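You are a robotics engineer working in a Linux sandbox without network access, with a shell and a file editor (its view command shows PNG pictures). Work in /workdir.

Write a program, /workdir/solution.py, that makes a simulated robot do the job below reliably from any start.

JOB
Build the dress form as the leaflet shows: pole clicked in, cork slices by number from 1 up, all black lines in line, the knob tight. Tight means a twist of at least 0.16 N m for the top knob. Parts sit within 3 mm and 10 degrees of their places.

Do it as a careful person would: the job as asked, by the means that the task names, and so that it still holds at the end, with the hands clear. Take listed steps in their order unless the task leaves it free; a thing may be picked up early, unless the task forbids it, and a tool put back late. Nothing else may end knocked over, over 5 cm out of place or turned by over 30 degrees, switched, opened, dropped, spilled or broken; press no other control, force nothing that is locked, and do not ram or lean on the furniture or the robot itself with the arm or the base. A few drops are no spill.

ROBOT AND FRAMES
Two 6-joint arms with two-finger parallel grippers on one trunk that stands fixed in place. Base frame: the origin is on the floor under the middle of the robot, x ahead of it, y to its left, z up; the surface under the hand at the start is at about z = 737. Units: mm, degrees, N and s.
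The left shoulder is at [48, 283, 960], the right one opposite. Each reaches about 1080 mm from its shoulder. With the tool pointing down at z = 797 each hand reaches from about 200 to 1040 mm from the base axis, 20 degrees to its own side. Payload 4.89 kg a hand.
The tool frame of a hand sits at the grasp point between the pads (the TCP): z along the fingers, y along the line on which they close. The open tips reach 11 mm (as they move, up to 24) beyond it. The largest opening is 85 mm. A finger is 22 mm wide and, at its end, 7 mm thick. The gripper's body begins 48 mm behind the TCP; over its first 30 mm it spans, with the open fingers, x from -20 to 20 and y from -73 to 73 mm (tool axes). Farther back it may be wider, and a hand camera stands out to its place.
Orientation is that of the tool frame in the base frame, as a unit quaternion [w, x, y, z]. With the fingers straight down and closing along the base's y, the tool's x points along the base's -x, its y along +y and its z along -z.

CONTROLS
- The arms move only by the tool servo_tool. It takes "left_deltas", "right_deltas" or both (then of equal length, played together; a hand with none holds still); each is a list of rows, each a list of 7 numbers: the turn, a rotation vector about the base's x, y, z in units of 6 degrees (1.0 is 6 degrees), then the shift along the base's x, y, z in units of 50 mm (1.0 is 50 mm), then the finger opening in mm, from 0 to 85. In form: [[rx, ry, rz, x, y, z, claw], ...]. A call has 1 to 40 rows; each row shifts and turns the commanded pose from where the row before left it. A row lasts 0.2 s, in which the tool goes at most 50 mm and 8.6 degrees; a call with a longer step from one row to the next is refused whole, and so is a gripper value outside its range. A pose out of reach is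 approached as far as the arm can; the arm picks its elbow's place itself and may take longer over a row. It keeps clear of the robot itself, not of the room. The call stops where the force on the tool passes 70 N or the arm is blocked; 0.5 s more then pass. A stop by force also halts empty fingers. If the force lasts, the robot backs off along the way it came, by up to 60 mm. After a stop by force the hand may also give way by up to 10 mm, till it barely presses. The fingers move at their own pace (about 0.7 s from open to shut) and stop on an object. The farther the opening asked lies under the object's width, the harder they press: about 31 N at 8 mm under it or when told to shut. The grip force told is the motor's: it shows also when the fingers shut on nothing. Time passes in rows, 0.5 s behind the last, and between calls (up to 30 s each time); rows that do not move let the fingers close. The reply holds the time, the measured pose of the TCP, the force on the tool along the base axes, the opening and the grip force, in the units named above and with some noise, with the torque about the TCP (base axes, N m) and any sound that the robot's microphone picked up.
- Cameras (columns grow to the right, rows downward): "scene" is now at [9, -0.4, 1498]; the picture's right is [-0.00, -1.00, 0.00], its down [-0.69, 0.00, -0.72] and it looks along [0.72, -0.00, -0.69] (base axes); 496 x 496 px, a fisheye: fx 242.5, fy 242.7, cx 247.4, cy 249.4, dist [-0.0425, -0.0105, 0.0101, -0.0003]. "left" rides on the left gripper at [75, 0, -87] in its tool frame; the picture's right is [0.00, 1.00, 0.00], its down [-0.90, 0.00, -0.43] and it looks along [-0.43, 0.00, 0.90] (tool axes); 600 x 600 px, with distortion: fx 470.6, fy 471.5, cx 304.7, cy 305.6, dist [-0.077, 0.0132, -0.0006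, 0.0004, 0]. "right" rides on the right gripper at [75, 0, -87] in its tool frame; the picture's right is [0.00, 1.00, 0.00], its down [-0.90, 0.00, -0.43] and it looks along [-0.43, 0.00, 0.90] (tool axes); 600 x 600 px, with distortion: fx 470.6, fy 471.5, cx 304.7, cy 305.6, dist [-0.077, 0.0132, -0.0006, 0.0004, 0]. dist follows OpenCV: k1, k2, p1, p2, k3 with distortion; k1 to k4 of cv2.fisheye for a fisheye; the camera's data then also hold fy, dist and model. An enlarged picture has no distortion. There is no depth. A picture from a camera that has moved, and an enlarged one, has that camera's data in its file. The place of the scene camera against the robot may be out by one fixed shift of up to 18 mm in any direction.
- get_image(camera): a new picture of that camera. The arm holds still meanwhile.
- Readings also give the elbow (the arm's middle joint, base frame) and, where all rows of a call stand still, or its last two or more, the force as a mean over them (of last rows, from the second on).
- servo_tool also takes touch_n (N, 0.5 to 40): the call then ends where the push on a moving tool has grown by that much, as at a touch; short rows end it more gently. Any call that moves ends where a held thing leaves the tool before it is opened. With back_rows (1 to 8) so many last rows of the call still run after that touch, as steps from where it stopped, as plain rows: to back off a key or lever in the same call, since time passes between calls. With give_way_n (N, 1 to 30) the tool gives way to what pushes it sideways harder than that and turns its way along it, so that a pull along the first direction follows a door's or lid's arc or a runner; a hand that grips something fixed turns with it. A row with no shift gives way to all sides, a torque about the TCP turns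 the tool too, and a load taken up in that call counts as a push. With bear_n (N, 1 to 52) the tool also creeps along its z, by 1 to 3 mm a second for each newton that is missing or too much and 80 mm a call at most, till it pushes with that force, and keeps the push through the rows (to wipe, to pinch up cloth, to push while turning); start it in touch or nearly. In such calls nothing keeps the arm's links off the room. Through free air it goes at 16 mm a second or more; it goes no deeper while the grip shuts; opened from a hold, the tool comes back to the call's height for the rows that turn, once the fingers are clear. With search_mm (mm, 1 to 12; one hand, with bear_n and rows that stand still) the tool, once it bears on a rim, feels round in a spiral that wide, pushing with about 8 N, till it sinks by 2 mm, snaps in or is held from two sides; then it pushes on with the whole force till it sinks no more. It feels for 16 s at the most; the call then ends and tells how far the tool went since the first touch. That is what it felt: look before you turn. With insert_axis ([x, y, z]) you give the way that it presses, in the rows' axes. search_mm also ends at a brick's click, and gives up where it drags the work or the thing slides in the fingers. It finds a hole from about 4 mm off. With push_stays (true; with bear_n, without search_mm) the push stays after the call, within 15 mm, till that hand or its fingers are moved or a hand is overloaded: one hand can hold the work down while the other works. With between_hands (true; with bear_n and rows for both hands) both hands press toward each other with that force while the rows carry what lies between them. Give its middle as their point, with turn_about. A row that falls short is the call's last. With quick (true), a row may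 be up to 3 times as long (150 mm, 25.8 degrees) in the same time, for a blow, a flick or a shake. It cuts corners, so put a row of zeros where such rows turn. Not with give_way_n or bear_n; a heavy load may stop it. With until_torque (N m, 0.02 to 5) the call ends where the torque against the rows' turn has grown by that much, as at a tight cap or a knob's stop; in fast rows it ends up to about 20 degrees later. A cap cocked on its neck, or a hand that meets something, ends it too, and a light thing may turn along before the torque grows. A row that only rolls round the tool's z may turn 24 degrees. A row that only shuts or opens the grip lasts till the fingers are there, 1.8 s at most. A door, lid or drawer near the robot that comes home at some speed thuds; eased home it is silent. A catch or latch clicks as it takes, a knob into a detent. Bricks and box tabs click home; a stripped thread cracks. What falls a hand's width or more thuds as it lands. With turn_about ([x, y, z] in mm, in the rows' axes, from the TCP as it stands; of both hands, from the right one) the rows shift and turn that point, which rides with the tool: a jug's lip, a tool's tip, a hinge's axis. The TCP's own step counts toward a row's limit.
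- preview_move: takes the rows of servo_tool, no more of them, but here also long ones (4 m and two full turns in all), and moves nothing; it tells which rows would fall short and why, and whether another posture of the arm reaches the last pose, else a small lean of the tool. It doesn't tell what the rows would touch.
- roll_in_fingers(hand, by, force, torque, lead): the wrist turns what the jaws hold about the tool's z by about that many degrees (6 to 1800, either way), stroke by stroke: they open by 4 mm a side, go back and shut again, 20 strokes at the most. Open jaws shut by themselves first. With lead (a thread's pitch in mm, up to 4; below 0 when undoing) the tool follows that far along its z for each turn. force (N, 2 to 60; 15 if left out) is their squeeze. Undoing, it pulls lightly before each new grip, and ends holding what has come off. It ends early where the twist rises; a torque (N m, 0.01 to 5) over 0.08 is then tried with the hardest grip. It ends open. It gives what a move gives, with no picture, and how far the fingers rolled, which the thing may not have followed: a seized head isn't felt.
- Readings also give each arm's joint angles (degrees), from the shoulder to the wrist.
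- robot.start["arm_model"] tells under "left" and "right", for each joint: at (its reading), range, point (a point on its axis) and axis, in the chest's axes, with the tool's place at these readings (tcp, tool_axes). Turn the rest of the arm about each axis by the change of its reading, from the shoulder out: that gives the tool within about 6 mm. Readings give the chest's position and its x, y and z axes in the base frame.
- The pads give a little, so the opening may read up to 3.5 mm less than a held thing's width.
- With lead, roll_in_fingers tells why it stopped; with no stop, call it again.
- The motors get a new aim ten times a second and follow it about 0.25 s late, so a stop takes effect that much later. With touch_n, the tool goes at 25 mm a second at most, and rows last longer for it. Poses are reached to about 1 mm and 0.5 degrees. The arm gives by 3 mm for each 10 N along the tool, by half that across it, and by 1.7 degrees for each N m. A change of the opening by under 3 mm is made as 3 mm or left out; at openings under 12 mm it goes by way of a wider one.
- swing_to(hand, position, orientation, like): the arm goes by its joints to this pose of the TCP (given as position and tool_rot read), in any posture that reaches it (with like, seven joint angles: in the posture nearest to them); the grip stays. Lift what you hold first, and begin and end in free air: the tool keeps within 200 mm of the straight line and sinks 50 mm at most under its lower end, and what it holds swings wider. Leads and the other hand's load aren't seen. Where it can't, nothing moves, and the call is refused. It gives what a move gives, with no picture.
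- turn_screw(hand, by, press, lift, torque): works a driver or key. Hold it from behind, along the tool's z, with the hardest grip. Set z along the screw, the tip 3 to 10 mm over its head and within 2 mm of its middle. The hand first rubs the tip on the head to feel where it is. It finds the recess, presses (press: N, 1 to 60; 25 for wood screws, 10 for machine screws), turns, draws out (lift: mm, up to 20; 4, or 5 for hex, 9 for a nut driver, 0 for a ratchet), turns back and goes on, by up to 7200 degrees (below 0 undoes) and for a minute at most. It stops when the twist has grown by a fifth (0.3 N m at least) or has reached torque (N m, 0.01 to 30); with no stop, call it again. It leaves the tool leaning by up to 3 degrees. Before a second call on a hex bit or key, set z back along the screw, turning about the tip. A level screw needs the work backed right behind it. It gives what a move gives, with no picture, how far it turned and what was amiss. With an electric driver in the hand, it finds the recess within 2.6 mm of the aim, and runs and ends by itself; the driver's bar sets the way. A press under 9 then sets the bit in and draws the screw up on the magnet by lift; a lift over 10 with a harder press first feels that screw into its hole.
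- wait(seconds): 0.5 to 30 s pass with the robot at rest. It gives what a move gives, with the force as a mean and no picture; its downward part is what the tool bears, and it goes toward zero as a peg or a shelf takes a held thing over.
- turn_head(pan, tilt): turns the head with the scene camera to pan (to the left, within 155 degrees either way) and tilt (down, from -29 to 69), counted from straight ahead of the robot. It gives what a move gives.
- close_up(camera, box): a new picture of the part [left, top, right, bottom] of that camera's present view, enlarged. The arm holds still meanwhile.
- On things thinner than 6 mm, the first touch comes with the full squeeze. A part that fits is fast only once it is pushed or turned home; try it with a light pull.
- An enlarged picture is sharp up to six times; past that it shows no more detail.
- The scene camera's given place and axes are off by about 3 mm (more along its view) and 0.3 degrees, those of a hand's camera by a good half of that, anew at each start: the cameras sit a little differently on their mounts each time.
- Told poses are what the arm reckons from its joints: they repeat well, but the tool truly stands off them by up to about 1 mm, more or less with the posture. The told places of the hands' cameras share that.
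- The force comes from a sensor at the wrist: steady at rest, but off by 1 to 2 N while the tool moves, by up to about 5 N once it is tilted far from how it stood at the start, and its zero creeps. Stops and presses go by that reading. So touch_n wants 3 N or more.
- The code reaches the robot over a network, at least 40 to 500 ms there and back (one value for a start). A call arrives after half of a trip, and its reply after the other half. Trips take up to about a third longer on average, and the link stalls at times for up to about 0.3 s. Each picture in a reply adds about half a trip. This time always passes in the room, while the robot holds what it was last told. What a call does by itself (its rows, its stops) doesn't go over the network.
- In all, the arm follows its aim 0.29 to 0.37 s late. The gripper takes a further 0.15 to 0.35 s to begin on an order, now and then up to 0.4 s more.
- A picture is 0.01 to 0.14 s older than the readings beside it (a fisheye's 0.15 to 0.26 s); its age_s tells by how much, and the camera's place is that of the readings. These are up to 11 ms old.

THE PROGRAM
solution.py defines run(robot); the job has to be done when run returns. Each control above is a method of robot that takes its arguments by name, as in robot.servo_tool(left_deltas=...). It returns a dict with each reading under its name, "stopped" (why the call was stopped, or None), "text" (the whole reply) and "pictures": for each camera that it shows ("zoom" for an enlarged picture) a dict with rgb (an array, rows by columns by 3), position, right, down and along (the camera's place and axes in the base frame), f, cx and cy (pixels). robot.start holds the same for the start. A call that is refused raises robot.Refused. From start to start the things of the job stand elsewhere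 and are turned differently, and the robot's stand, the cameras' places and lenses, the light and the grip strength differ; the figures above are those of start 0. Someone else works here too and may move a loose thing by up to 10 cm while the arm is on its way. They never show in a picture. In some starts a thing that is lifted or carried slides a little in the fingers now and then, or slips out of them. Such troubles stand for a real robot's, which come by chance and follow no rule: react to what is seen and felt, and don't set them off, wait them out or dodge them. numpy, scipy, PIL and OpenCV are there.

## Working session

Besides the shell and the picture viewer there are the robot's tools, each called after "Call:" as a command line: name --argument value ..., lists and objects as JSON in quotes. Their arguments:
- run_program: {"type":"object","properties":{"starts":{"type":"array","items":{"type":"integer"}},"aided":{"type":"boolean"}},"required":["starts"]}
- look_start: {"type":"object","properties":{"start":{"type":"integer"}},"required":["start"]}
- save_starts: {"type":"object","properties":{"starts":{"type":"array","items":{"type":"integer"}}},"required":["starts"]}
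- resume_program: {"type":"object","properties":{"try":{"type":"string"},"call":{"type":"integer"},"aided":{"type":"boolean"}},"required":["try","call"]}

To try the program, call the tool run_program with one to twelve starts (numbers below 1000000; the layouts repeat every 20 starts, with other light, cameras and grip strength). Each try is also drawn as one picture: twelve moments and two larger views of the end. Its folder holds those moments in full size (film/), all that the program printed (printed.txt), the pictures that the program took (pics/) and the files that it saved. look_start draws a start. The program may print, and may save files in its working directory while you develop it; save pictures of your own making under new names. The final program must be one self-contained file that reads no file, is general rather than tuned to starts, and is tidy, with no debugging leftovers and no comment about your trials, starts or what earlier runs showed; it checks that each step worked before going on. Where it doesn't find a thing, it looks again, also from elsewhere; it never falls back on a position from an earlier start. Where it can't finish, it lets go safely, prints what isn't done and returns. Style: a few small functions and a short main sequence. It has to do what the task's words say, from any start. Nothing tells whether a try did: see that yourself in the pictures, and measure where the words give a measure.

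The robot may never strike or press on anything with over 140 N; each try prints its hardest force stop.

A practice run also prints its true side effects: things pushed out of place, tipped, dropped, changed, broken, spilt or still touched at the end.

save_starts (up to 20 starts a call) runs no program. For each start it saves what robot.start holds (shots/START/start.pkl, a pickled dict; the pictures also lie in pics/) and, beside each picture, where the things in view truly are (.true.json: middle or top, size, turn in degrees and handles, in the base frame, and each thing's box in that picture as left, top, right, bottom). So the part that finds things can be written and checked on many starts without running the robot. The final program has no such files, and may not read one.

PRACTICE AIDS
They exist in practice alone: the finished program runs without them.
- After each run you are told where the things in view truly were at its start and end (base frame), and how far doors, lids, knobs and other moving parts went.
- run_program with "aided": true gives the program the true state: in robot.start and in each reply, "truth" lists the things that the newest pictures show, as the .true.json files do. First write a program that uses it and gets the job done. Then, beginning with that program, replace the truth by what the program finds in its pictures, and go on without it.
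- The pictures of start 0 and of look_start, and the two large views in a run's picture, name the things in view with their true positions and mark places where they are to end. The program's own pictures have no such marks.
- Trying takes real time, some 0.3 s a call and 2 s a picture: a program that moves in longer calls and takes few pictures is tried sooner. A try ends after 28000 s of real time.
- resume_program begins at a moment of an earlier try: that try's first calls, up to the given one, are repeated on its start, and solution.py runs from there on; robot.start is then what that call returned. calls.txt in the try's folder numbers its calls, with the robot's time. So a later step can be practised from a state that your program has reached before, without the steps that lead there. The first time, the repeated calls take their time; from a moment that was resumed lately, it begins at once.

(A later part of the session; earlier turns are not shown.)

```bash
cd /workdir; cat dev/p2.py dev/p3.py
```

```text
# ---------------------------------------------------------------- the arms

CAMERA = np.array([75.0, 0.0, -87.0])  # a hand's camera in its tool frame


class Trouble(Exception):
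    """A step did not work."""


def tool(place, bearing=180, tilt=0):
    """A tool pose: fingers down, camera towards the bearing; tilt swings the fingers that way."""
    return frame(place, bearing, -tilt, 180)


def backed(pose, distance):
    return pose @ frame((0, 0, -distance))


def tip_reach(opening):
    return np.sqrt(57.15 ** 2 - (opening / 2 - 5) ** 2) - 32.2


def gripper_balls(opening):
    """Balls (x, y, z, radius) that fill the gripper and its camera, in the tool frame."""
    w, tip = opening / 2, tip_reach(opening)
    half = [(x, w + 3.5, tip - back, 3.5) for x in (-8.5, 0, 8.5) for back in (3, 11, 19)]
    half += [(x, w + r, tip - back, r) for x in (-4, 4) for back, r in ((27, 8), (42, 12), (58, 15))]
    half += [(0, w / 2 + 33, -66, 20), (0, 15, -68, 21), (0, 40, -92, 24), (-36, 12, -100, 22),
             (80, 6, -100, 17)]
    middle = [(55, 0, -112, 16), (0, 0, -125, 44), (0, 0, -165, 48), (0, 0, -200, 50)]
    return np.vstack([half, np.multiply(half, (1, -1, 1, 1)), middle])


def apart(poses, others):
    """The mm plus degrees from each of some poses to each of some others."""
    cosine = (np.einsum("aij,bij->ab", poses[:, :3, :3], others[:, :3, :3]) - 1) / 2
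    shift = np.linalg.norm(poses[:, None, :3, 3] - others[:, :3, 3], axis=2)
    return shift + np.degrees(np.arccos(cosine.clip(-1, 1)))


def line(start, end, gap=11.5):
    """Closely spaced poses from start to end."""
    a, b = (np.r_[p[:3, 3], Rotation.from_matrix(p[:3, :3]).as_euler("ZYX", degrees=True)]
            for p in (start, end))
    change = np.r_[(b - a)[:3], wrapped((b - a)[3:])]
    count = int(max(np.linalg.norm(change[:3]) / gap, abs(change[3:]).sum() / 2.05)) + 1
    steps = a + np.linspace(0, 1, count + 1)[1:, None] * change
    poses = np.tile(np.eye(4), (count, 1, 1))
    poses[:, :3, :3] = Rotation.from_euler("ZYX", steps[:, 3:], degrees=True).as_matrix()
    poses[:, :3, 3] = steps[:, :3]
    return poses


def strides(poses):
    """Every fourth pose of a line, ending on its last."""
    return list(poses[(len(poses) - 1) % 4::4])


class Hand:
    def __init__(self, robot, name):
        self.robot, self.name, self.reading = robot, name, robot.start
        self.side = 1 if name == "left" else -1
        self.shoulder = np.array([60, 420 * self.side, 960])
        self.home = tool((400, 300 * self.side, 1300))
        self.camera_error = np.zeros(3)
        self.claw, self.heard_click = 85, False
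        self.load = self.held = None  # the name of the part in the fingers, its pose in the tool

    def read(self, key):
        return np.array(self.reading[f"{self.name}_{key}"])

    @property
    def pose(self):
        pose = frame(self.read("position"))
        pose[:3, :3] = Rotation.from_quat(self.read("tool_rot"), scalar_first=True).as_matrix()
        return pose

    def holding_at(self, pose):
        """The tool pose that brings the load to a pose."""
        return pose @ np.linalg.inv(self.held)

    def arm_balls(self, poses):
        """Balls that fill wrist and forearm at these poses, and the mm or degrees to their limits."""
        x, z = poses[:, :3, 0], poses[:, :3, 2]
        wrist = poses[:, :3, 3] - 242 * z - self.shoulder
        radius = np.maximum(np.hypot(wrist[:, 0], wrist[:, 1]), 135)
        heading = np.arctan2(wrist[:, 1], wrist[:, 0]) + self.side * np.arcsin(134 / radius)
        left = np.c_[-np.sin(heading), np.cos(heading), 0 * heading]
        outward = unit(np.cross(z, left))
        inner = wrist - 100 * outward
        outer = inner + 134 * self.side * left
        span = np.linalg.norm(outer, axis=1, keepdims=True).clip(200, 816)
        along = (425 ** 2 - 392 ** 2 + span ** 2) / (2 * span)
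        elbow = unit(outer) * along + np.cross(unit(outer), left) * np.sqrt(425 ** 2 - along ** 2)
        centres = np.stack([wrist, inner, *np.linspace(outer, elbow, 6)], 1) + self.shoulder
        roll, swing = np.degrees(np.arccos(np.clip([(x * outward).sum(1), abs((z * left).sum(1))], -1, 1)))
        spare = np.min([810 - span[:, 0], span[:, 0] - 230, radius - 230, roll - 7, swing - 26], 0)
        return np.dstack([centres, np.full(centres.shape[:2], 70)]), spare

    def play(self, poses, **options):
        """Moves through the poses, one to a row. Gives the reason if it was stopped."""
        rows = [[*Rotation.from_matrix(b[:3, :3] @ a[:3, :3].T).as_rotvec(degrees=True) / 6,
                 *(b - a)[:3, 3] / 50, self.claw] for a, b in pairwise([self.pose, *poses])]
        for i in range(0, len(rows), 40):
            deltas = {f"{self.name}_deltas": np.array(rows[i:i + 40]).round(5).tolist()}
            self.reading = self.robot.servo_tool(**deltas, **options)
            stopped = self.reading["stopped"]
            self.heard_click |= any(sound in self.reading["text"] for sound in ("snap", "click"))
            if self.load and (self.read("grip_width") < 4 or "left the tool" in str(stopped)):
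                self.load = None
                raise Trouble("it slipped out of the fingers")
            if stopped:
                return stopped
        return None

    def glide(self, *goals):
        """Moves straight from goal to goal through free air."""
        legs = [line(a, b) for a, b in pairwise([self.pose, *goals])]
        stopped = self.play(sum(map(strides, legs), []) + [legs[-1][-1]])
        if stopped:
            raise Trouble(f"the {self.name} hand was stopped: {stopped}")

    def feel(self, goal, newtons):
        """Moves slowly towards the goal until it touches. Gives the distance that is left."""
        self.play(list(line(self.pose, goal, gap=6.5)), touch_n=newtons)
        return np.linalg.norm((goal - self.pose)[:3, 3])

    def force(self):
        self.play([self.pose] * 2)
        return self.read("mean force")

    def open_to(self, width):
        self.load, self.claw = None, min(float(width), 85)
        self.play([self.pose])

    def let_go(self, back=70):
        self.open_to(self.read("grip_width") + 14)
        self.glide(backed(self.pose, back))

    def lower(self, level):
        """Lowers the load to a level, yielding to sideways pushes. Gives the distance left."""
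        rest, left = self.force(), np.inf
        for _ in range(10):
            self.feel(moved(self.pose, UP * (level - 6 - (self.pose @ self.held)[2, 3])), 6)
            before, left = left, (self.pose @ self.held)[2, 3] - level
            if left < 3:
                break
            sideways = (self.force() - rest) * (1, 1, 0)
            if np.linalg.norm(sideways) > 1.5:
                self.play([moved(self.pose, 0.7 * unit(sideways) + 2 * UP)])
            elif before - left < 0.6:
                break
        return left

    def look(self, point, radius):
        """An enlarged picture of what lies within a radius of a point."""
        lens = self.robot.start["pictures"][self.name]
        x, y, z = placed(np.linalg.inv(self.pose), point) - CAMERA
        scale, size = lens["f"] / (0.903 * z - 0.43 * x), len(lens["rgb"])
        half = min(radius * scale, size / 2)
        middle = lens["cx"] + scale * y, lens["cy"] - scale * (0.903 * x + 0.43 * z)
        middle = np.clip(middle, half, size - half)
        box = [int(v) for v in (*(middle - half), *(middle + half))]
        picture = self.robot.close_up(camera=self.name, box=box)["pictures"]["zoom"]
        return View(picture, self.pose[:3, :3] @ self.camera_error)

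    def sight(self, name, guess, reach, free, least):
        """Looks for a part near a guess of its pose; the fit has to score at least so much."""
        view = self.look(middle_of(name, guess), radius_of(name) + reach + 8)
        score, pose = view.fit(name, [guess], reach, free)
        if score < least:
            raise Trouble(f"{label(name)} is not where it was expected")
        return pose

    def check_load(self, free=ANY_WAY):
        """Sees how the load really sits in the fingers."""
        self.held = np.linalg.inv(self.pose) @ self.sight(self.load, self.pose @ self.held, 12, free, 0.4)


# ---------------------------------------------------------------- the bench and what lies on it

CELL = 2
CHART = np.dstack(np.mgrid[250:1350:CELL, -950:950:CELL])  # x and y of the cells of a top view
HANDY_SPOT = np.array([620, 0])  # both hands reach it easily
BOARD = 10  # thickness of the felt boards
PIN_TOP = 286  # above the table, like the heights of the seats, which are in the leaflet's order
SEATS = {"pole": 18, "collar": 40, **{n: 76 + 15.9 * (n - 1) for n in SLICES}, "neck": 251, "knob": 275}
# The score of a fit from which a part counts as found; more if only its outline shows.
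SURE = {"foot": 0.6, **dict.fromkeys(SLICES, 0.77), "block": 0.5, "knob": 0.6, "collar": 0.65,
        "neck": 0.56}
SURE_IF_FALLEN = 0.7


def freedom(name):
    return ANY_WAY if name in SLICES else UPRIGHT


def cells(points):
    index = ((np.asarray(points)[..., :2] - CHART[0, 0]) / CELL).round().astype(int)
    return tuple(np.moveaxis(index.clip(0, np.subtract(CHART.shape[:2], 1)), -1, 0))


def grown(mask, mm):
    """A mask widened by so much, or narrowed for less than 0."""
    change = cv2.dilate if mm > 0 else cv2.erode
    return change(np.uint8(mask), np.ones((2 * abs(mm) // CELL + 1,) * 2, np.uint8)) > 0


def painted(hulls):
    mask = np.zeros(CHART.shape[:2], np.uint8)
    for corners in hulls:
        cv2.fillConvexPoly(mask, cv2.convexHull(np.int32(corners)), 1)
    return mask > 0


def large_patches(mask):
    """The outlines of the patches of over a square decimetre, the largest first."""
    outlines = outlines_of(grown(grown(mask, -4), 4))
    large = [outline for outline in outlines if cv2.contourArea(outline) > (100 / CELL) ** 2]
    return sorted(large, key=cv2.contourArea, reverse=True)


def colour_areas(rgb):
    """Sorts a top view by colour, measured against the green mat."""
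    light = np.log(rgb + 4)
    light -= np.median(light[light[..., 1] - light[..., 0] > 0.25], 0)
    bright = light[..., 1]
    red, blue = light[..., 0] - bright, light[..., 2] - bright
    table = painted([np.vstack(large_patches(red < 0.25))])
    grey, warm = table & (red > 0.3) & (red < 0.55), table & (red > 0.55)
    felt = large_patches(grey & (blue > 0.1) & (bright < 0.42))[:2]
    cork = warm & (blue < -0.12) & (bright > -0.4)
    return {"table": table, "mat": red < 0.25, "cork": cork, "dark": warm & ~cork & (bright < 0.2),
            "white": grey & (bright > 0.45),
            "boards": grown(painted([cv2.boxPoints(cv2.minAreaRect(c)) for c in felt]), 8)}


def room_points(areas, table):
    """Points on the things that stand round the work, and on the wall along the table's right."""
    other = areas["table"] & ~areas["mat"] & ~grown(areas["boards"], 6)
    count, labels = cv2.connectedComponents(np.uint8(grown(grown(other, -72), 90) & other))
    points = []
    for thing in (labels == i for i in range(1, count)):
        if areas["cork"][thing].mean() > 0.4:
            heights = thing * 72.0  # folded cloth
        else:
            heights = thing * np.minimum(3.2 * CELL * thing.cumsum(0), 280)  # the leaflet leans back
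        xy, heights = CHART[::4, ::4][thing[::4, ::4]], heights[::4, ::4][thing[::4, ::4]]
        points += [np.c_[xy, table + heights * share] for share in (0.5, 0.95, 1)]
    rows = np.flatnonzero(areas["table"].any(1))[120:-120]
    edge = np.polyfit(CHART[rows, 0, 0], CHART[0, areas["table"][rows].argmax(1), 1], 1)
    x, z = np.mgrid[0:1300:25, table:1600:25].reshape(2, -1)
    return np.vstack([*points, np.c_[x, np.polyval(edge, x), z]])


@cache
def skin(name):
    """Points all over a part's surface."""
    rings = shape(name)[0]
    rings = [rings[0] * UP, *rings, rings[-1] * UP]
    points = np.vstack([np.linspace(a, b, int(abs(a - b).max() / 4) + 2).reshape(-1, 3)
                        for a, b in pairwise(rings)])
    return points[np.unique((points / 4).round(), axis=0, return_index=True)[1]]


class Bench:
    """Keeps track of the parts, and moves the hands among them."""

    def __init__(self, robot):
        self.robot, self.hands = robot, [Hand(robot, "left"), Hand(robot, "right")]
        self.table = 737.0  # roughly, until it is measured
        self.scene_error, self.eye = np.zeros(3), None
        self.parts, self.built, self.pins = {}, [], {}
        self.areas = {"boards": np.zeros(CHART.shape[:2], bool)}
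        self.room, self.tree, self.tree_of = np.zeros((0, 3)), None, None
        self.dice = np.random.default_rng(0)

    def ground(self, points):
        return self.table + BOARD * self.areas["boards"][cells(points)]

    def loose(self):
        return [name for name in self.parts if name not in ("foot", "block", "pole", *self.built)]

    def missing(self):
        known = [*self.parts, *(hand.load for hand in self.hands)]
        return [name for name in (*SURE, "pole") if name not in known]

    def seat(self, name):
        foot = self.parts["foot"]
        return frame((*foot[:2, 3], self.table + SEATS[name]), yaw_of(foot))

    def note_built(self, name):
        self.built.append(name)
        self.parts[name] = self.seat(name)

    def nearest_hands(self, place):
        return sorted(self.hands, key=lambda hand: -hand.side * place[1])

    def obstacles(self, without=None):
        others = {name: pose for name, pose in self.parts.items() if name != without}
        state = [id(self.room)] + [(name, pose.tobytes()) for name, pose in others.items()]
        if state != self.tree_of:
            skins = [placed(pose, skin(name)) for name, pose in others.items()]
            self.tree, self.tree_of = cKDTree(np.vstack([self.room, *skins])), state
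        return self.tree

    def clear(self, hand, poses, balls, margin, without=None):
        """Whether the hand reaches all poses, and keeps that margin from everything."""
        poses, margin = np.asarray(poses), np.reshape(margin, (-1, 1))
        arm, spare = hand.arm_balls(poses)
        if np.any(spare[:, None] < np.minimum(margin, 4)):
            return False
        centres = np.hstack([arm[..., :3], balls[:, :3] @ poses[:, :3, :3].mT + poses[:, None, :3, 3]])
        radii = np.r_[arm[0, :, 3], balls[:, 3]]
        if np.any(centres[..., 2] - radii - self.ground(centres) < margin / 2):
            return False
        other_hand = hand.home[:3, 3] * (1, -1, 1) + 130 * UP
        if np.any(np.linalg.norm(centres - other_hand, axis=2) < radii + 150):
            return False
        gaps, _ = self.obstacles(without).query(centres, distance_upper_bound=90)
        return bool(np.all(gaps - radii >= margin))

    def waypoints(self, hand, ends):
        """Poses that may lie on a way between two others: above and before them, and at random."""
        top = ends[:, 2, 3].max()
        for end, level, pull in product(ends, (top, top + 60, self.table + 150, self.table + 350), (0, 100, 220)):
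            yield moved(end, pull * unit((hand.home - end)[:3, 3] * (1, 1, 0)) + UP * (level - end[2, 3]))
        for end, _ in product(ends, range(40)):
            yield turned(moved(end, self.dice.normal(30 * UP, 50)), UP * self.dice.normal(0, 30), end[:3, 3])
            x, y, z, bearing = self.dice.uniform((420, -100, 100, 0), (800, 450, 380, 360))
            yield tool((x, y * hand.side, self.table + z), bearing, np.degrees(np.arcsin(end[2, 0])))

    def route(self, hand, goal, balls, margin):
        """The poses along the shortest free way to the goal; None if there is none."""
        ends = np.array([hand.pose, goal])

        def free(poses):
            return self.clear(hand, poses, balls, np.minimum(apart(poses, ends).min(1) / 90, 1) * (margin + 5) - 5)

        nodes = np.array([*ends, *(pose for pose in self.waypoints(hand, ends) if free(pose[None]))])
        lengths = apart(nodes, nodes) + 40
        passable = cache(lambda i, j: free(line(nodes[i], nodes[j])))
        while (onward := dijkstra(lengths, indices=1, return_predecessors=True)[1])[0] > 0:
            way = [0]
            while way[-1] != 1:
                way.append(onward[way[-1]])
            blocked = [leg for leg in pairwise(way) if not passable(*leg)]
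            if not blocked:
                return list(nodes[way[1:]])
            for i, j in blocked:
                lengths[i, j] = lengths[j, i] = np.inf
        return None

    def go(self, hand, goal):
        """Takes the hand to a goal by a free way, with the other hand out of it."""
        for other in self.hands:
            if other is not hand and goal is not hand.home:
                self.park(other)
        balls = np.vstack([gripper_balls(hand.read("grip_width")), gripper_balls(hand.claw)])
        if hand.load:
            points = placed(hand.held, skin(hand.load)[::7])
            balls = np.vstack([balls, np.c_[points, np.zeros(len(points))]])
        if not self.clear(hand, [hand.pose], balls, -4):
            hand.feel(backed(hand.pose, 50), 5)
        route = self.route(hand, goal, balls, 18) or self.route(hand, goal, balls, 7)
        if not route:
            raise Trouble(f"no free way for the {hand.name} hand")
        hand.glide(*route)

    def park(self, hand):
        if not np.allclose(hand.pose[:3, 3], hand.home[:3, 3], atol=10):
            self.go(hand, hand.home)

    def hidden_by(self, names):
        """The cells that these parts cover in the scene camera's view."""
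        rays = [placed(self.parts[name], body(name)) - self.eye for name in names]
        spots = [self.eye + r * (self.table + BOARD - self.eye[2]) / r[:, 2:] for r in rays]
        return painted([np.transpose(cells(points)[::-1]) for points in spots])

    def survey(self):
        """Charts the bench with the scene camera, and forgets the parts that have gone."""
        for hand in self.hands:
            self.park(hand)
        size = len(self.robot.start["pictures"]["scene"]["rgb"])
        boxes = [[int(size * v) for v in (x, 0.37, x + 0.28, 0.65)] for x in (0.13, 0.36, 0.59)]
        views = [View(self.robot.close_up(camera="scene", box=box)["pictures"]["zoom"], self.scene_error)
                 for box in boxes]
        plane = np.dstack([CHART, np.full(CHART.shape[:2], self.table + BOARD)])
        self.eye = views[0].eye
        self.areas = colour_areas(np.max([sampled(v.rgb, v.pixels(plane), 0) for v in views], 0))
        if not self.built:
            self.room = room_points(self.areas, self.table)
        for name in self.loose():
            if self.areas[material(name)][self.hidden_by([name])].mean() < 0.12:
                del self.parts[name]
        return views

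    def leads(self, name):
        """Places to look for a part: unexplained patches of its colour."""
        done = np.zeros(CHART.shape[:2], bool)
        done[cells(self.room)] = True
        done = grown(done, 8)
        size = (max(int(np.ptp(body(name)[:, 1]) * 0.7 / CELL), 9),) * 2
        for _ in range(16):
            patches = self.areas[material(name)] & ~grown(self.hidden_by(self.parts), 4) & ~done
            _, best, _, (j, i) = cv2.minMaxLoc(cv2.blur(cv2.blur(np.float32(patches), size), size))
            if best < 0.12:
                return
            done |= np.linalg.norm(CHART - CHART[i, j], axis=2) < 20
            yield CHART[i, j]

    def glance(self, place, radius, aside=(-25, 0)):
        """A picture of a place from above the height of the pole; None if no hand gets there."""
        for short, hand in product(range(0, 240, 40), self.nearest_hands(place)):
            spot = self.dice.normal(place[:2] + aside, 8) + short * unit(hand.home[:2, 3] - place[:2])
            pose = tool((*spot, self.table + 335))
            if self.clear(hand, [pose], gripper_balls(85), 10) and not hand.load:
                hand.claw = 85
                self.go(hand, pose)
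                return hand.look(place, radius)
        return None

    def settled(self, name, pose):
        """Sets a part that stands level or lies flat exactly on the ground.

        A part with two like ends is taken to have toppled outwards, off its board."""
        if name in ("foot", "pole"):
            return pose
        tilt, middle = tilt_of(pose), middle_of(name, pose)
        if name in ("collar", "neck") and tilt > 80 and pose[:3, 2] @ (pose - self.seat(name))[:3, 3] < 0:
            pose = overturned(name, pose)
        if tilt < 4:
            level = frame(placed(pose, UP * height(name)) - UP * height(name), yaw_of(pose))
        elif tilt > 160 and np.ptp(self.ground(placed(pose, body(name)))) == 0:
            level = frame(pose[:3, 3], yaw_of(pose), 0, 180)
        elif 80 < tilt < 100:
            level = pose
        else:
            return pose
        sunk = self.ground(middle) - placed(level, body(name))[:, 2].min()
        return moved(level, UP * sunk) if abs(sunk) < 8 else pose

    def pin_of(self, pole):
        """Where the pin's top is if the pole stands about in this pose; else None."""
        guess = moved(pole, UP * (height("pole") - height("pole top")))
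        view = self.glance(placed(guess, 70 * UP), 48)
        score, top = view.fit("pole top", [guess], 14, ON_LEVEL) if view else (0, None)
        return placed(top, UP * height("pole top")) if score > 0.56 else None

    def recognise(self, view, names, place, reach, fallen):
        """Notes the one of these parts that a picture shows near a place. Gives whether any."""
        fits = [(*view.fit(name, ways_to_rest(name, place, fallen), reach, freedom(name)), name) for name in names]
        score, pose, name = max(fits, key=score_of)
        gaps = [np.linalg.norm(middle_of(name, pose) - middle_of(*part)) for part in self.parts.items()]
        new = min(gaps, default=np.inf) > (30 if fallen and name in SLICES else 14)
        if new and score > max(SURE[name], SURE_IF_FALLEN * fallen) and not view.is_lookalike(name, pose):
            self.parts[name] = self.settled(name, pose)
        return name in self.parts

    def trace_pole(self, place):
        """Notes the pole if it lies near a place. Views from either side give its height and slope."""
        view = self.glance(place, 300)
        bar = view and view.lying_pole(place[2] + 10)
        if not bar:
            return
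        middle, across = bar[0].mean(0), unit(np.cross(UP, bar[0][1] - bar[0][0]))[:2]
        views = [self.glance(middle, 170, side * across - (65, 0)) for side in (70, -70)]
        bars = [view and view.lying_pole(middle[2]) for view in views]
        if not all(bars):
            return
        rays, plane = bars[0][0] - views[0].eye, np.cross(*(bars[1][0] - views[1].eye))
        ends = views[0].eye + rays * (plane @ (views[1].eye - views[0].eye) / (rays @ plane))[:, None]
        (x, y, z), flat = unit(ends[1] - ends[0]), bars[0][1] + bars[1][1] > 22
        if abs(bars[0][0] - bars[1][0]).max() < 30:
            heading, pitch = np.degrees([np.arctan2(y, x), np.arccos(z)])
            self.parts["pole"] = frame(ends[0] - UP * (4 if flat else 7), heading, pitch) @ frame(yaw=90 * flat)

    def inspect(self, name, place, reach):
        """Looks for a part near a place, and for the other missing parts of its colour."""
        kin = [n for n in self.missing() if material(n) == material(name) and n != "pole"]
        may_fall = [n for n in kin if n not in ("foot", "block")]
        view = self.glance(place, reach + max(radius_of(name), 47) + 8)
        if view and not self.recognise(view, kin, place, reach, False) and may_fall:
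            self.recognise(view, may_fall, place, reach, True)

    def search(self, name, spots, reach):
        """Looks at one spot after another until the part is found."""
        if name == "pole" and "block" in self.parts and self.pin_of(self.parts["block"]) is not None:
            self.parts[name] = self.parts["block"]
        for spot in spots:
            if name in self.parts:
                return
            if name == "pole":
                self.trace_pole(np.r_[spot, self.ground(spot)])
            else:
                self.inspect(name, np.r_[spot, self.ground(spot)], reach)

    def find_missing(self):
        if self.missing():
            self.survey()
        for name in self.missing():
            self.search(name, self.leads(name), 30)

    def find(self, name):
        """The pose of a part. If it is hard to find, checks all parts anew, then the whole table."""
        self.find_missing()
        if name not in self.parts:
            for other in self.loose():
                del self.parts[other]
            self.find_missing()
            spots = CHART[30::60, ::60][grown(self.areas["table"], 30)[30::60, ::60]]
            self.search(name, sorted(spots, key=lambda spot: np.linalg.norm(spot - HANDY_SPOT)), 70)
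        if name not in self.parts:
            raise Trouble(f"{label(name)} is nowhere to be seen")
        return self.parts[name]

    def calibrate(self, hand):
        """Finds the offset of a hand's camera from two opposite views of a slice.

        Gives the height at which this camera sees the boards."""
        level = [n for n, pose in self.parts.items() if n in SLICES and np.isclose(pose[2, 3], self.table + BOARD)]
        level.sort(key=lambda n: np.linalg.norm(self.parts[n][:2, 3] - (650, 200 * hand.side)))
        for name, bearing in product(level, (90, 130)):
            poses = [tool(placed(self.parts[name], 90 * UP), bearing + half) for half in (0, 180)]
            if not self.clear(hand, poses, gripper_balls(85), 15):
                continue
            with suppress(Trouble):
                tops = []
                for pose in poses:
                    self.go(hand, pose)
                    tops.append(placed(hand.sight(name, self.parts[name], 15, UPRIGHT, SURE[name]), 16 * UP))
                hand.camera_error[:2] = ((tops[1] - tops[0]) @ poses[0][:3, :3])[:2] / 2
                return np.mean(tops, 0)[2] - 16
        return self.table + BOARD

    def take_stock(self):
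        """Finds every part and the table's height, and brings the cameras into agreement."""
        self.robot.turn_head(pan=0, tilt=45)
        self.survey()
        self.search("foot", self.leads("foot"), 30)
        foot = self.parts["foot"] if "foot" in self.parts else self.find("foot")
        self.table = foot[2, 3]
        _, seen = max((view.fit("foot", [foot], 30, UPRIGHT) for view in self.survey()), key=score_of)
        self.scene_error = (foot - seen)[:3, 3]
        self.find("block")
        levels = [self.calibrate(hand) for hand in self.hands]
        for hand, level in zip(self.hands, levels):
            hand.camera_error[2] = level - np.mean(levels)
        rise = np.mean(levels) - BOARD - self.table
        self.table += rise
        self.parts = {name: moved(pose, UP * rise) for name, pose in self.parts.items()}
```

```bash
cd /workdir; cat dev/p4.py
```

```text
# ---------------------------------------------------------------- taking and setting down

SLANT = 54  # at this tilt the hand passes down beside the pole, and its camera sees the slot
EASY_REACH = 880  # parts are not put farther ahead than this
Grip = namedtuple("Grip", "hand pose width opening")


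def grip_on(bench, hand, name, pose, bearing, tilt, lift, slack):
    """A grip across a part, with the pads' nearest corners lift away from its lower face."""
    across = frame(yaw=bearing)[:3, 1]
    near, far = np.percentile(body(name) @ across, (0, 100))
    corner = 11 * (abs(np.sin(np.radians(tilt))) + np.cos(np.radians(tilt)))
    pads = pose @ tool(across * (near + far) / 2 + UP * (lift + corner), bearing, tilt)
    if tilt_of(pose) > 45:
        lowest = pads[2, 3] - 11 * abs(pads[2, [0, 2]]).sum() - 25 * abs(pads[2, 1])
        pads = moved(pads, UP * max(0, bench.ground(pads[:3, 3]) + 2.5 - lowest))
    return Grip(hand, backed(pads, tip_reach(far - near) - 11), far - near, far - near + slack)


def can_grip(bench, name, grip, margin=3):
    """Whether the hand can come to the grip from above, shut and lift."""
    coming = [backed(grip.pose, way) for way in (0, 10, 20, 35, 70)]
    lifting = [moved(grip.pose, UP * way) for way in (0, 45)]
    return (tilt_of(grip.pose) > 105
            and bench.clear(grip.hand, lifting, gripper_balls(grip.width), margin, name)
            and bench.clear(grip.hand, coming, gripper_balls(grip.opening), margin, name))


def seat_for(bench, hand, name, held, width, margin=3):
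    """The part's pose on the form, turned so that the hand can bring it there; else None."""
    turns = (0,) if name in SLICES else range(0, 360, 45) if name == "knob" else (0, 180)
    seats = [bench.seat(name) @ frame(yaw=turn) for turn in turns]
    travel = {"pole": 45, "knob": 20}.get(name, PIN_TOP + 16 - SEATS[name])
    for seat in sorted(seats, key=lambda seat: (seat @ np.linalg.inv(held))[0, 0]):
        end = seat @ np.linalg.inv(held)
        way = [backed(end, 24 if name == "knob" else 70), *(moved(end, UP * rise) for rise in np.linspace(8, travel, 5))]
        if hand.side * end[1, 2] < 0.4 and bench.clear(hand, way, gripper_balls(width), margin, name):
            return seat
    return None


def grip_to_mount(bench, name, pose, margin=3):
    """A grip in which the part can go straight onto the form; None if there is none."""
    if tilt_of(pose) < 28:
        bearings, tilt, lifts, slacks = {
            "pole": ((90, 270), -45, (72,), (30,)),
            "knob": (np.array([180, 135, 225, 90, 270]) - yaw_of(pose), 0, (4,), (18, 9)),
            "collar": ((0, 180), SLANT, (9, 16), (18, 9))}.get(name, ((0, 180), SLANT, (4,), (18, 9)))
    elif name == "pole":
        bearings, tilt, lifts, slacks = range(0, 360, 90), -35, (112, 97, 122, 82), (18, 9)
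    else:
        return None
    for hand, slack, lift, bearing in product(bench.nearest_hands(pose[:3, 3]), slacks, lifts, bearings):
        grip = grip_on(bench, hand, name, pose, bearing, tilt, lift, slack)
        held = np.linalg.inv(grip.pose) @ pose
        if can_grip(bench, name, grip, margin) and seat_for(bench, hand, name, held, grip.width) is not None:
            return grip
    return None


def grip_to_shift(bench, name, pose):
    """A grip in which the part can be moved, if possible one that rights it; else None."""
    poses, bearings, tilts, lifts = [pose], (0, 180), (0, 25, -25, SLANT), (4, 8)
    if name in SLICES:
        if tilt_of(pose) > 90:
            pose, tilts = overturned(name, pose), (SLANT, 0, 25, -25)
        poses = [pose @ frame((aside, 0, 0)) for aside in (0, 14, -14, 26, -26)]
    elif name == "pole":
        bearings, tilts, lifts = range(0, 360, 90), (90, -90, 60, -60), (120, 90, 150, 60, 180, 30)
    elif tilt_of(pose) > 45:
        tilts = (45, -45, 55, -55, 35, -35, 90, -90)
    else:
        bearings = range(0, 360, 20)
    for slack, lift, spot, tilt, hand in product((18, 9), lifts, poses, tilts, bench.nearest_hands(pose[:3, 3])):
        grips = [grip_on(bench, hand, name, spot, bearing, tilt, lift, slack) for bearing in bearings]
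        for grip in sorted(grips, key=lambda grip: grip.pose[0, 0]):
            if can_grip(bench, name, grip):
                return grip
    return None


def second_look(hand, name, pose):
    if name == "pole":
        return pose if tilt_of(pose) > 45 else second_look(hand, "block", pose)
    return hand.sight(name, pose, 25, freedom(name), SURE[name] - 0.06)


def take(bench, name, grip):
    """Looks again from close by, grips and lifts. Gives False if the part lies otherwise now."""
    hand = grip.hand
    hand.claw = min(grip.opening, 85)
    bench.go(hand, backed(grip.pose, 70))
    before = bench.parts.pop(name)
    seen = second_look(hand, name, before)
    bench.parts[name] = pose = bench.settled(name, seen)
    grip = grip._replace(pose=pose @ np.linalg.inv(before) @ grip.pose)
    if len(line(hand.pose, backed(grip.pose, 70), gap=2)) > 6 or not can_grip(bench, name, grip, 0.5):
        return False
    hand.glide(backed(grip.pose, 45))
    short = hand.feel(grip.pose, 7)
    if short < 4:
        hand.open_to(0)
    del bench.parts[name]
    if short >= 4 or not -7 < hand.read("grip_width") - grip.width < 3:
        hand.open_to(grip.opening)
        hand.glide(backed(hand.pose, 70))
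        raise Trouble(f"the fingers missed {label(name)}")
    hand.load, hand.held = name, np.linalg.inv(hand.pose) @ seen
    hand.glide(moved(hand.pose, 45 * UP))
    return True


def free_spots(bench, radius, near):
    """Level places with room round them, the nearest first."""
    boards, table = bench.areas["boards"], grown(bench.areas["table"], -60)
    level = grown(boards, -min(radius + 12, 40)) | grown(table & ~boards, -radius - 12)
    spots = CHART[::12, ::12][(level & (CHART[..., 0] < EASY_REACH))[::12, ::12]]
    spots = np.c_[spots, bench.ground(spots)]
    gaps, _ = bench.obstacles().query(spots + 8 * UP)
    return sorted(spots[gaps > radius + 14], key=lambda spot: np.linalg.norm(spot - near))


def has_room(bench, name, pose):
    points = placed(pose, skin(name))
    return np.ptp(bench.ground(points[::5])) == 0 and bench.obstacles().query(points)[0].min() > 12


def handy(bench, name, pose):
    """Whether a part that is let go in this pose is a step nearer to the form."""
    if name == "pole" or tilt_of(pose) < 45:
        return grip_to_mount(bench, name, pose, 3 if name == "pole" else 6) is not None
    if tilt_of(pose) < 80:
        return True
    grip = grip_to_shift(bench, name, pose)
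    return grip and tilt_of(grip.pose) < 150 and np.allclose(bench.settled(name, pose), pose)


def set_down(bench, hand, away=0):
    """Puts the load on a free spot, as near to upright as the grip allows; lays the pole flat.

    A slice that lay face down is stood on its end, leaning so that it tips face up."""
    name, width = hand.load, float(hand.read("grip_width"))
    if name == "pole":
        turns = product([90], range(0, 360, 90))
    else:
        turns = product((0, 70, -70, 180) if name in SLICES else (0, 90, -90), [0])
    pitch, spin = min(turns, key=lambda turn: tilt_of(hand.holding_at(resting(name, 0, 0, *turn))) < 115)
    yaws = (-90, -130, -50, 90, 130, 50, 180, 0)
    radius = int(body(name)[:, 0].max()) + 30 * (abs(pitch) == 70 or name == "pole")
    for choosy, spot, yaw in product((True, False), free_spots(bench, radius, hand.pose[:3, 3] + away), yaws):
        pose = resting(name, spot, yaw, pitch, spin)
        grip = Grip(hand, hand.holding_at(moved(pose, UP * (11 if name == "pole" else 3))), width, width + 14)
        possible = has_room(bench, name, pose) and can_grip(bench, name, grip, 6)
        if possible and (not choosy or handy(bench, name, pose)):
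            break
    else:
        raise Trouble(f"no room to set {label(name)} down")
    bench.go(hand, hand.holding_at(moved(pose, 40 * UP)))
    if hand.feel(hand.holding_at(moved(pose, -4 * UP)), 4) > 14:
        hand.glide(moved(hand.pose, 40 * UP))
        bench.survey()
        raise Trouble("something lay in the way")
    hand.play([moved(hand.pose, 0.5 * UP)])
    hand.let_go()


def push(bench, hand, name, start, end, newtons):
    """Comes down behind a part with shut fingers and slides it along."""
    hand.claw = 0
    bench.go(hand, backed(start, 70))
    del bench.parts[name]
    if hand.feel(start, 5) < 3:
        hand.feel(end, newtons)
    hand.glide(backed(moved(hand.pose, 10 * unit((start - end)[:3, 3])), 70))


def nudge(bench, name):
    """Pushes a part with shut fingers to where it has the most room."""
    points = placed(bench.parts[name], skin(name))
    middle = points.mean(0)

    def gain(way):
        ahead = points + np.linspace(10, 50, 3)[:, None, None] * way
        room = bench.obstacles(name).query(ahead)[0].min(1).clip(0, 25).sum()
        uphill = np.any(bench.ground(ahead) > points[:, 2].min() + 6)
        return room + 15 * way @ unit((*HANDY_SPOT, bench.table) - middle) - 100 * uphill

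    for bearing in sorted(range(0, 360, 20), key=lambda bearing: -gain(frame(yaw=bearing)[:3, 0])):
        way = frame(yaw=bearing)[:3, 0]
        goal = middle + 60 * way
        if goal[0] > max(middle[0], EASY_REACH) or not grown(bench.areas["table"], -30)[cells(goal)]:
            continue
        behind = middle + way * (((points - middle) @ way).min() - 22)
        behind[2] = max(bench.ground(behind), bench.ground(middle)) + 21
        for (turn, tilt), hand in product(((90, 0), (270, 0), (90, 40), (270, 40), (0, 40)), bench.nearest_hands(middle)):
            start = backed(tool(behind - 5 * UP * (tilt == 0), bearing + turn, tilt), tip_reach(0) - 11)
            end = moved(start, 60 * way)
            path = np.vstack([line(backed(start, 70), start), line(start, end), line(end, backed(end, 70))])
            if bench.clear(hand, path, gripper_balls(0), 3, name):
                return push(bench, hand, name, start, end, 6)
    del bench.parts[name]
    raise Trouble(f"no hand can get at {label(name)}")


def shift(bench, name):
    """Sets a part down handier than it lies. If it is hemmed in, makes room round it."""
    points = placed(bench.parts[name], skin(name))
    for other in dict.fromkeys([name, *bench.loose()]):
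        pose = bench.parts[other]
        close = cKDTree(points).query(placed(pose, skin(other)))[0].min() < 22
        grip = close and grip_to_shift(bench, other, pose)
        if grip:
            away = 70 * unit((pose - bench.parts[name])[:3, 3])
            if take(bench, other, grip):
                set_down(bench, grip.hand, away)
            return
    nudge(bench, name)


def fetch(bench, name):
    """Gives the hand that holds the part ready for the form."""
    for hand in bench.hands:
        if hand.load:
            set_down(bench, hand)
    for _ in range(8):
        grip = grip_to_mount(bench, name, bench.find(name))
        if grip is None:
            shift(bench, name)
            continue
        if name not in ("pole", "knob"):
            held = np.linalg.inv(grip.pose) @ bench.parts[name]
            pin_for(bench, grip.hand, seat_for(bench, grip.hand, name, held, grip.width) @ np.linalg.inv(held))
        if take(bench, name, grip):
            return grip.hand
    raise Trouble(f"{label(name)} could not be gripped")


# ---------------------------------------------------------------- building the form

KNOB_TORQUE = 0.25  # N m, safely over the 0.16 that counts as tight


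def draw_foot_nearer(bench):
    """Slides the foot 35 mm towards the robot if no hand could reach the knob otherwise."""
    held = frame((0, 0, 31), roll=180)
    if all(seat_for(bench, hand, "knob", held, 27, 4) is None for hand in bench.hands):
        place = bench.parts["foot"][:3, 3]
        hand = bench.nearest_hands(place)[0]
        start = tool(place + (38, 0, 27 + tip_reach(0)), 90 * hand.side)
        push(bench, hand, "foot", start, moved(start, (-48, 0, 0)), 35)


def pin_for(bench, hand, pose):
    """Where the pin is as this hand sees it when turned like the pose; measured on first need."""
    guess = moved(bench.seat("pole"), UP * (height("pole") - height("pin")))
    half = 180 * (abs(wrapped(yaw_of(pose) - yaw_of(guess))) > 90)
    if (hand, half) not in bench.pins:
        if hand.load:
            return guess[:2, 3]
        hand.claw = 85
        bench.go(hand, tool(guess[:3, 3] + 175 * UP, yaw_of(guess) + half, SLANT) @ frame(-CAMERA))
        bench.pins[hand, half] = hand.sight("pin", guess, 8, ON_LEVEL, 0.35)[:2, 3]
    return bench.pins[hand, half]


def seat_of_load(bench, hand):
    for margin in (3, -2):
        seat = seat_for(bench, hand, hand.load, hand.held, hand.read("grip_width"), margin)
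        if seat is not None:
            return seat
    raise Trouble("it has slid too far in the fingers")


def push_to_click(hand):
    """Pushes down ever harder until it hears the click, then eases off."""
    start, pushed, sunk = hand.pose, 0, 0
    while not hand.heard_click and sunk < 14 and hand.read("ft_force")[2] < 52 and pushed < 40:
        hand.play([moved(hand.pose, -2 * UP)])
        pushed, sunk = pushed + 2, (start - hand.pose)[2, 3]
    hand.play([moved(hand.pose, UP * (pushed - sunk))])


def feed_pole(bench, hand):
    """Lowers the pole into the slot of the foot."""
    foot = moved(seat_of_load(bench, hand), -UP * SEATS["pole"])
    bench.go(hand, hand.holding_at(moved(foot, UP * (height("foot") + 16))))
    for _ in range(5):
        noted = bench.parts.pop("foot")
        foot = hand.sight("foot", foot, 12, UPRIGHT, 0.3)
        bench.parts["foot"] = frame(foot[:3, 3], yaw_of(noted))
        mouth = moved(foot, UP * height("foot"))
        end = hand.sight("pole end", hand.pose @ hand.held, 12, (1, 1, 0, 0, 0, 0), 0.4)
        hand.held = np.linalg.inv(hand.pose) @ end
        hand.glide(hand.holding_at(moved(mouth, 10 * UP)))
        if hand.lower(foot[2, 3] + SEATS["pole"] + 2) < 10:
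            return
        end = hand.pose @ hand.held
        hand.held = np.linalg.inv(hand.pose) @ moved(end, UP * (mouth - end)[2, 3])
        hand.glide(moved(hand.pose, 12 * UP))
    raise Trouble("it does not go into its slot")


def press_home(bench, hand):
    """Presses with shut fingers on the pin of the pole, which stands loose in the foot."""
    pin = bench.pin_of(bench.parts["pole"])
    if pin is None:
        return
    for bearing in 180, 135, 225, 90, 270:
        pose = tool(pin + UP * tip_reach(0), bearing)
        if bench.clear(hand, [pose, backed(pose, 25)], gripper_balls(0), 3, "pole"):
            hand.claw = 0
            bench.go(hand, backed(pose, 25))
            hand.feel(backed(pose, -5), 4)
            push_to_click(hand)
            return hand.glide(backed(pose, 30))


def seat_pole(bench, hand):
    """Clicks the pole into the foot; presses on it from above if the grip is too weak for that."""
    presser = bench.nearest_hands(bench.parts["foot"][:3, 3])[0]
    hand.heard_click = presser.heard_click = False
    feed_pole(bench, hand)
    push_to_click(hand)
    bench.parts["pole"] = bench.seat("pole")
    hand.let_go()
    for _ in range(4):
        if hand.heard_click or presser.heard_click:
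            return bench.note_built("pole")
        press_home(bench, presser)
    raise Trouble("it does not click in")


def thread(bench, hand):
    """Carries the load down the pole onto the stack."""
    top = bench.table + PIN_TOP
    for across in (0, 0, 2, -2):
        seat = seat_of_load(bench, hand)
        seat[:2, 3] = pin_for(bench, hand, hand.holding_at(seat))
        above = moved(seat, UP * (top + 16 - seat[2, 3]) + across * seat[:3, 1])
        bench.go(hand, hand.holding_at(above))
        hand.check_load()
        seat_of_load(bench, hand)
        hand.glide(hand.holding_at(moved(above, -6 * UP)))
        hand.glide(hand.holding_at(moved(above, -10 * UP)))
        if seat[2, 3] + hand.lower(seat[2, 3]) < top - 26:
            return hand.let_go()
        hand.glide(moved(hand.pose, UP * (above - hand.pose @ hand.held)[2, 3]))
    hand.glide(moved(hand.pose, 20 * UP))
    raise Trouble("it does not go onto the pole")


def roll(bench, hand, by, calls, **options):
    """Turns the knob until the twist rises. Gives by how much."""
    rolled = 0
    for _ in range(calls):
        hand.reading = bench.robot.roll_in_fingers(hand=hand.name, by=by, lead=1 if by > 0 else -1, **options)
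        rolled += abs(hand.reading["fingers rolled"])
        if hand.reading["stopped"]:
            break
    return rolled


def screw_on(bench, hand):
    """Sets the knob on the pin and turns it tight; takes it off again if it binds too soon."""
    seat = seat_of_load(bench, hand)
    above = hand.holding_at(moved(seat, 20 * UP))
    bench.go(hand, moved(above, 40 * above[:3, 1] * np.sign(above[:3, 1] @ (hand.shoulder - above[:3, 3]))))
    hand.check_load(ON_LEVEL)
    neck = hand.sight("neck", bench.parts["neck"], 8, UPRIGHT, 0.4)
    seat[:3, 3] = neck[:3, 3] + UP * (SEATS["knob"] - SEATS["neck"])
    hand.glide(hand.holding_at(moved(seat, 20 * UP)))
    hand.glide(hand.holding_at(moved(seat, 16 * UP)))
    if hand.lower(seat[2, 3] + 6) > 3:
        hand.play([hand.pose] * 3, bear_n=6, search_mm=4)
    if (hand.pose @ hand.held - seat)[2, 3] < 9:
        rolled = roll(bench, hand, 1800, 5, torque=KNOB_TORQUE)
        if "torque asked" in str(hand.reading["stopped"]) and rolled > 4 * 360:
            bench.note_built("knob")
            return hand.let_go(28)
        roll(bench, hand, -1800, 4)
        hand.play([hand.pose])
    if hand.feel(above, 4) > 5:
        hand.let_go(28)
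    raise Trouble("it does not screw on")


def check_seated(bench, name):
    """Looks whether the part sits in its place on the form, and notes it if so."""
    seat = bench.seat(name)
    spot = placed(seat, UP * (height(name) + 12))
    poses = [backed(tool(spot, yaw_of(seat) + turn, SLANT), 75) for turn in range(0, 360, 90)]
    for hand, pose in sorted(product(bench.hands, poses), key=lambda pair: len(line(pair[0].pose, pair[1]))):
        if not hand.load and bench.clear(hand, [pose], gripper_balls(85), 8):
            hand.claw = 85
            bench.go(hand, pose)
            with suppress(Trouble):
                if np.linalg.norm((hand.sight(name, seat, 5, UPRIGHT, 0.5) - seat)[:3, 3]) < 6:
                    bench.note_built(name)
            return


@contextmanager
def attempt(name):
    try:
        yield
    except Trouble as trouble:
        print(f"Trouble with {label(name)}: {trouble}.")


def mount(bench, name):
    """Puts one part on the form, trying again after each mishap."""
    put = {"pole": seat_pole, "knob": screw_on}.get(name, thread)
    for _ in range(8):
        bench.find("foot")
        if name in bench.missing():
            bench.find(name)
        with attempt(name):
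            put(bench, fetch(bench, name))
        if put is thread and name in bench.missing():
            with attempt(name):
                check_seated(bench, name)
        if name in bench.built:
            return
        bench.pins.clear()
    raise Trouble(f"{label(name)} could not be mounted")


def withdraw(bench):
    for hand in sorted(bench.hands, key=lambda hand: not hand.load):
        with suppress(Trouble):
            if hand.load:
                set_down(bench, hand)
            bench.park(hand)


def run(robot):
    bench = Bench(robot)
    try:
        bench.take_stock()
        draw_foot_nearer(bench)
        for name in SEATS:
            mount(bench, name)
    except (Trouble, robot.Refused) as trouble:
        missing = ", ".join(label(name) for name in SEATS if name not in bench.built)
        print(f"Stopped because {trouble}. Not on the form: {missing}.")
    withdraw(bench)
```

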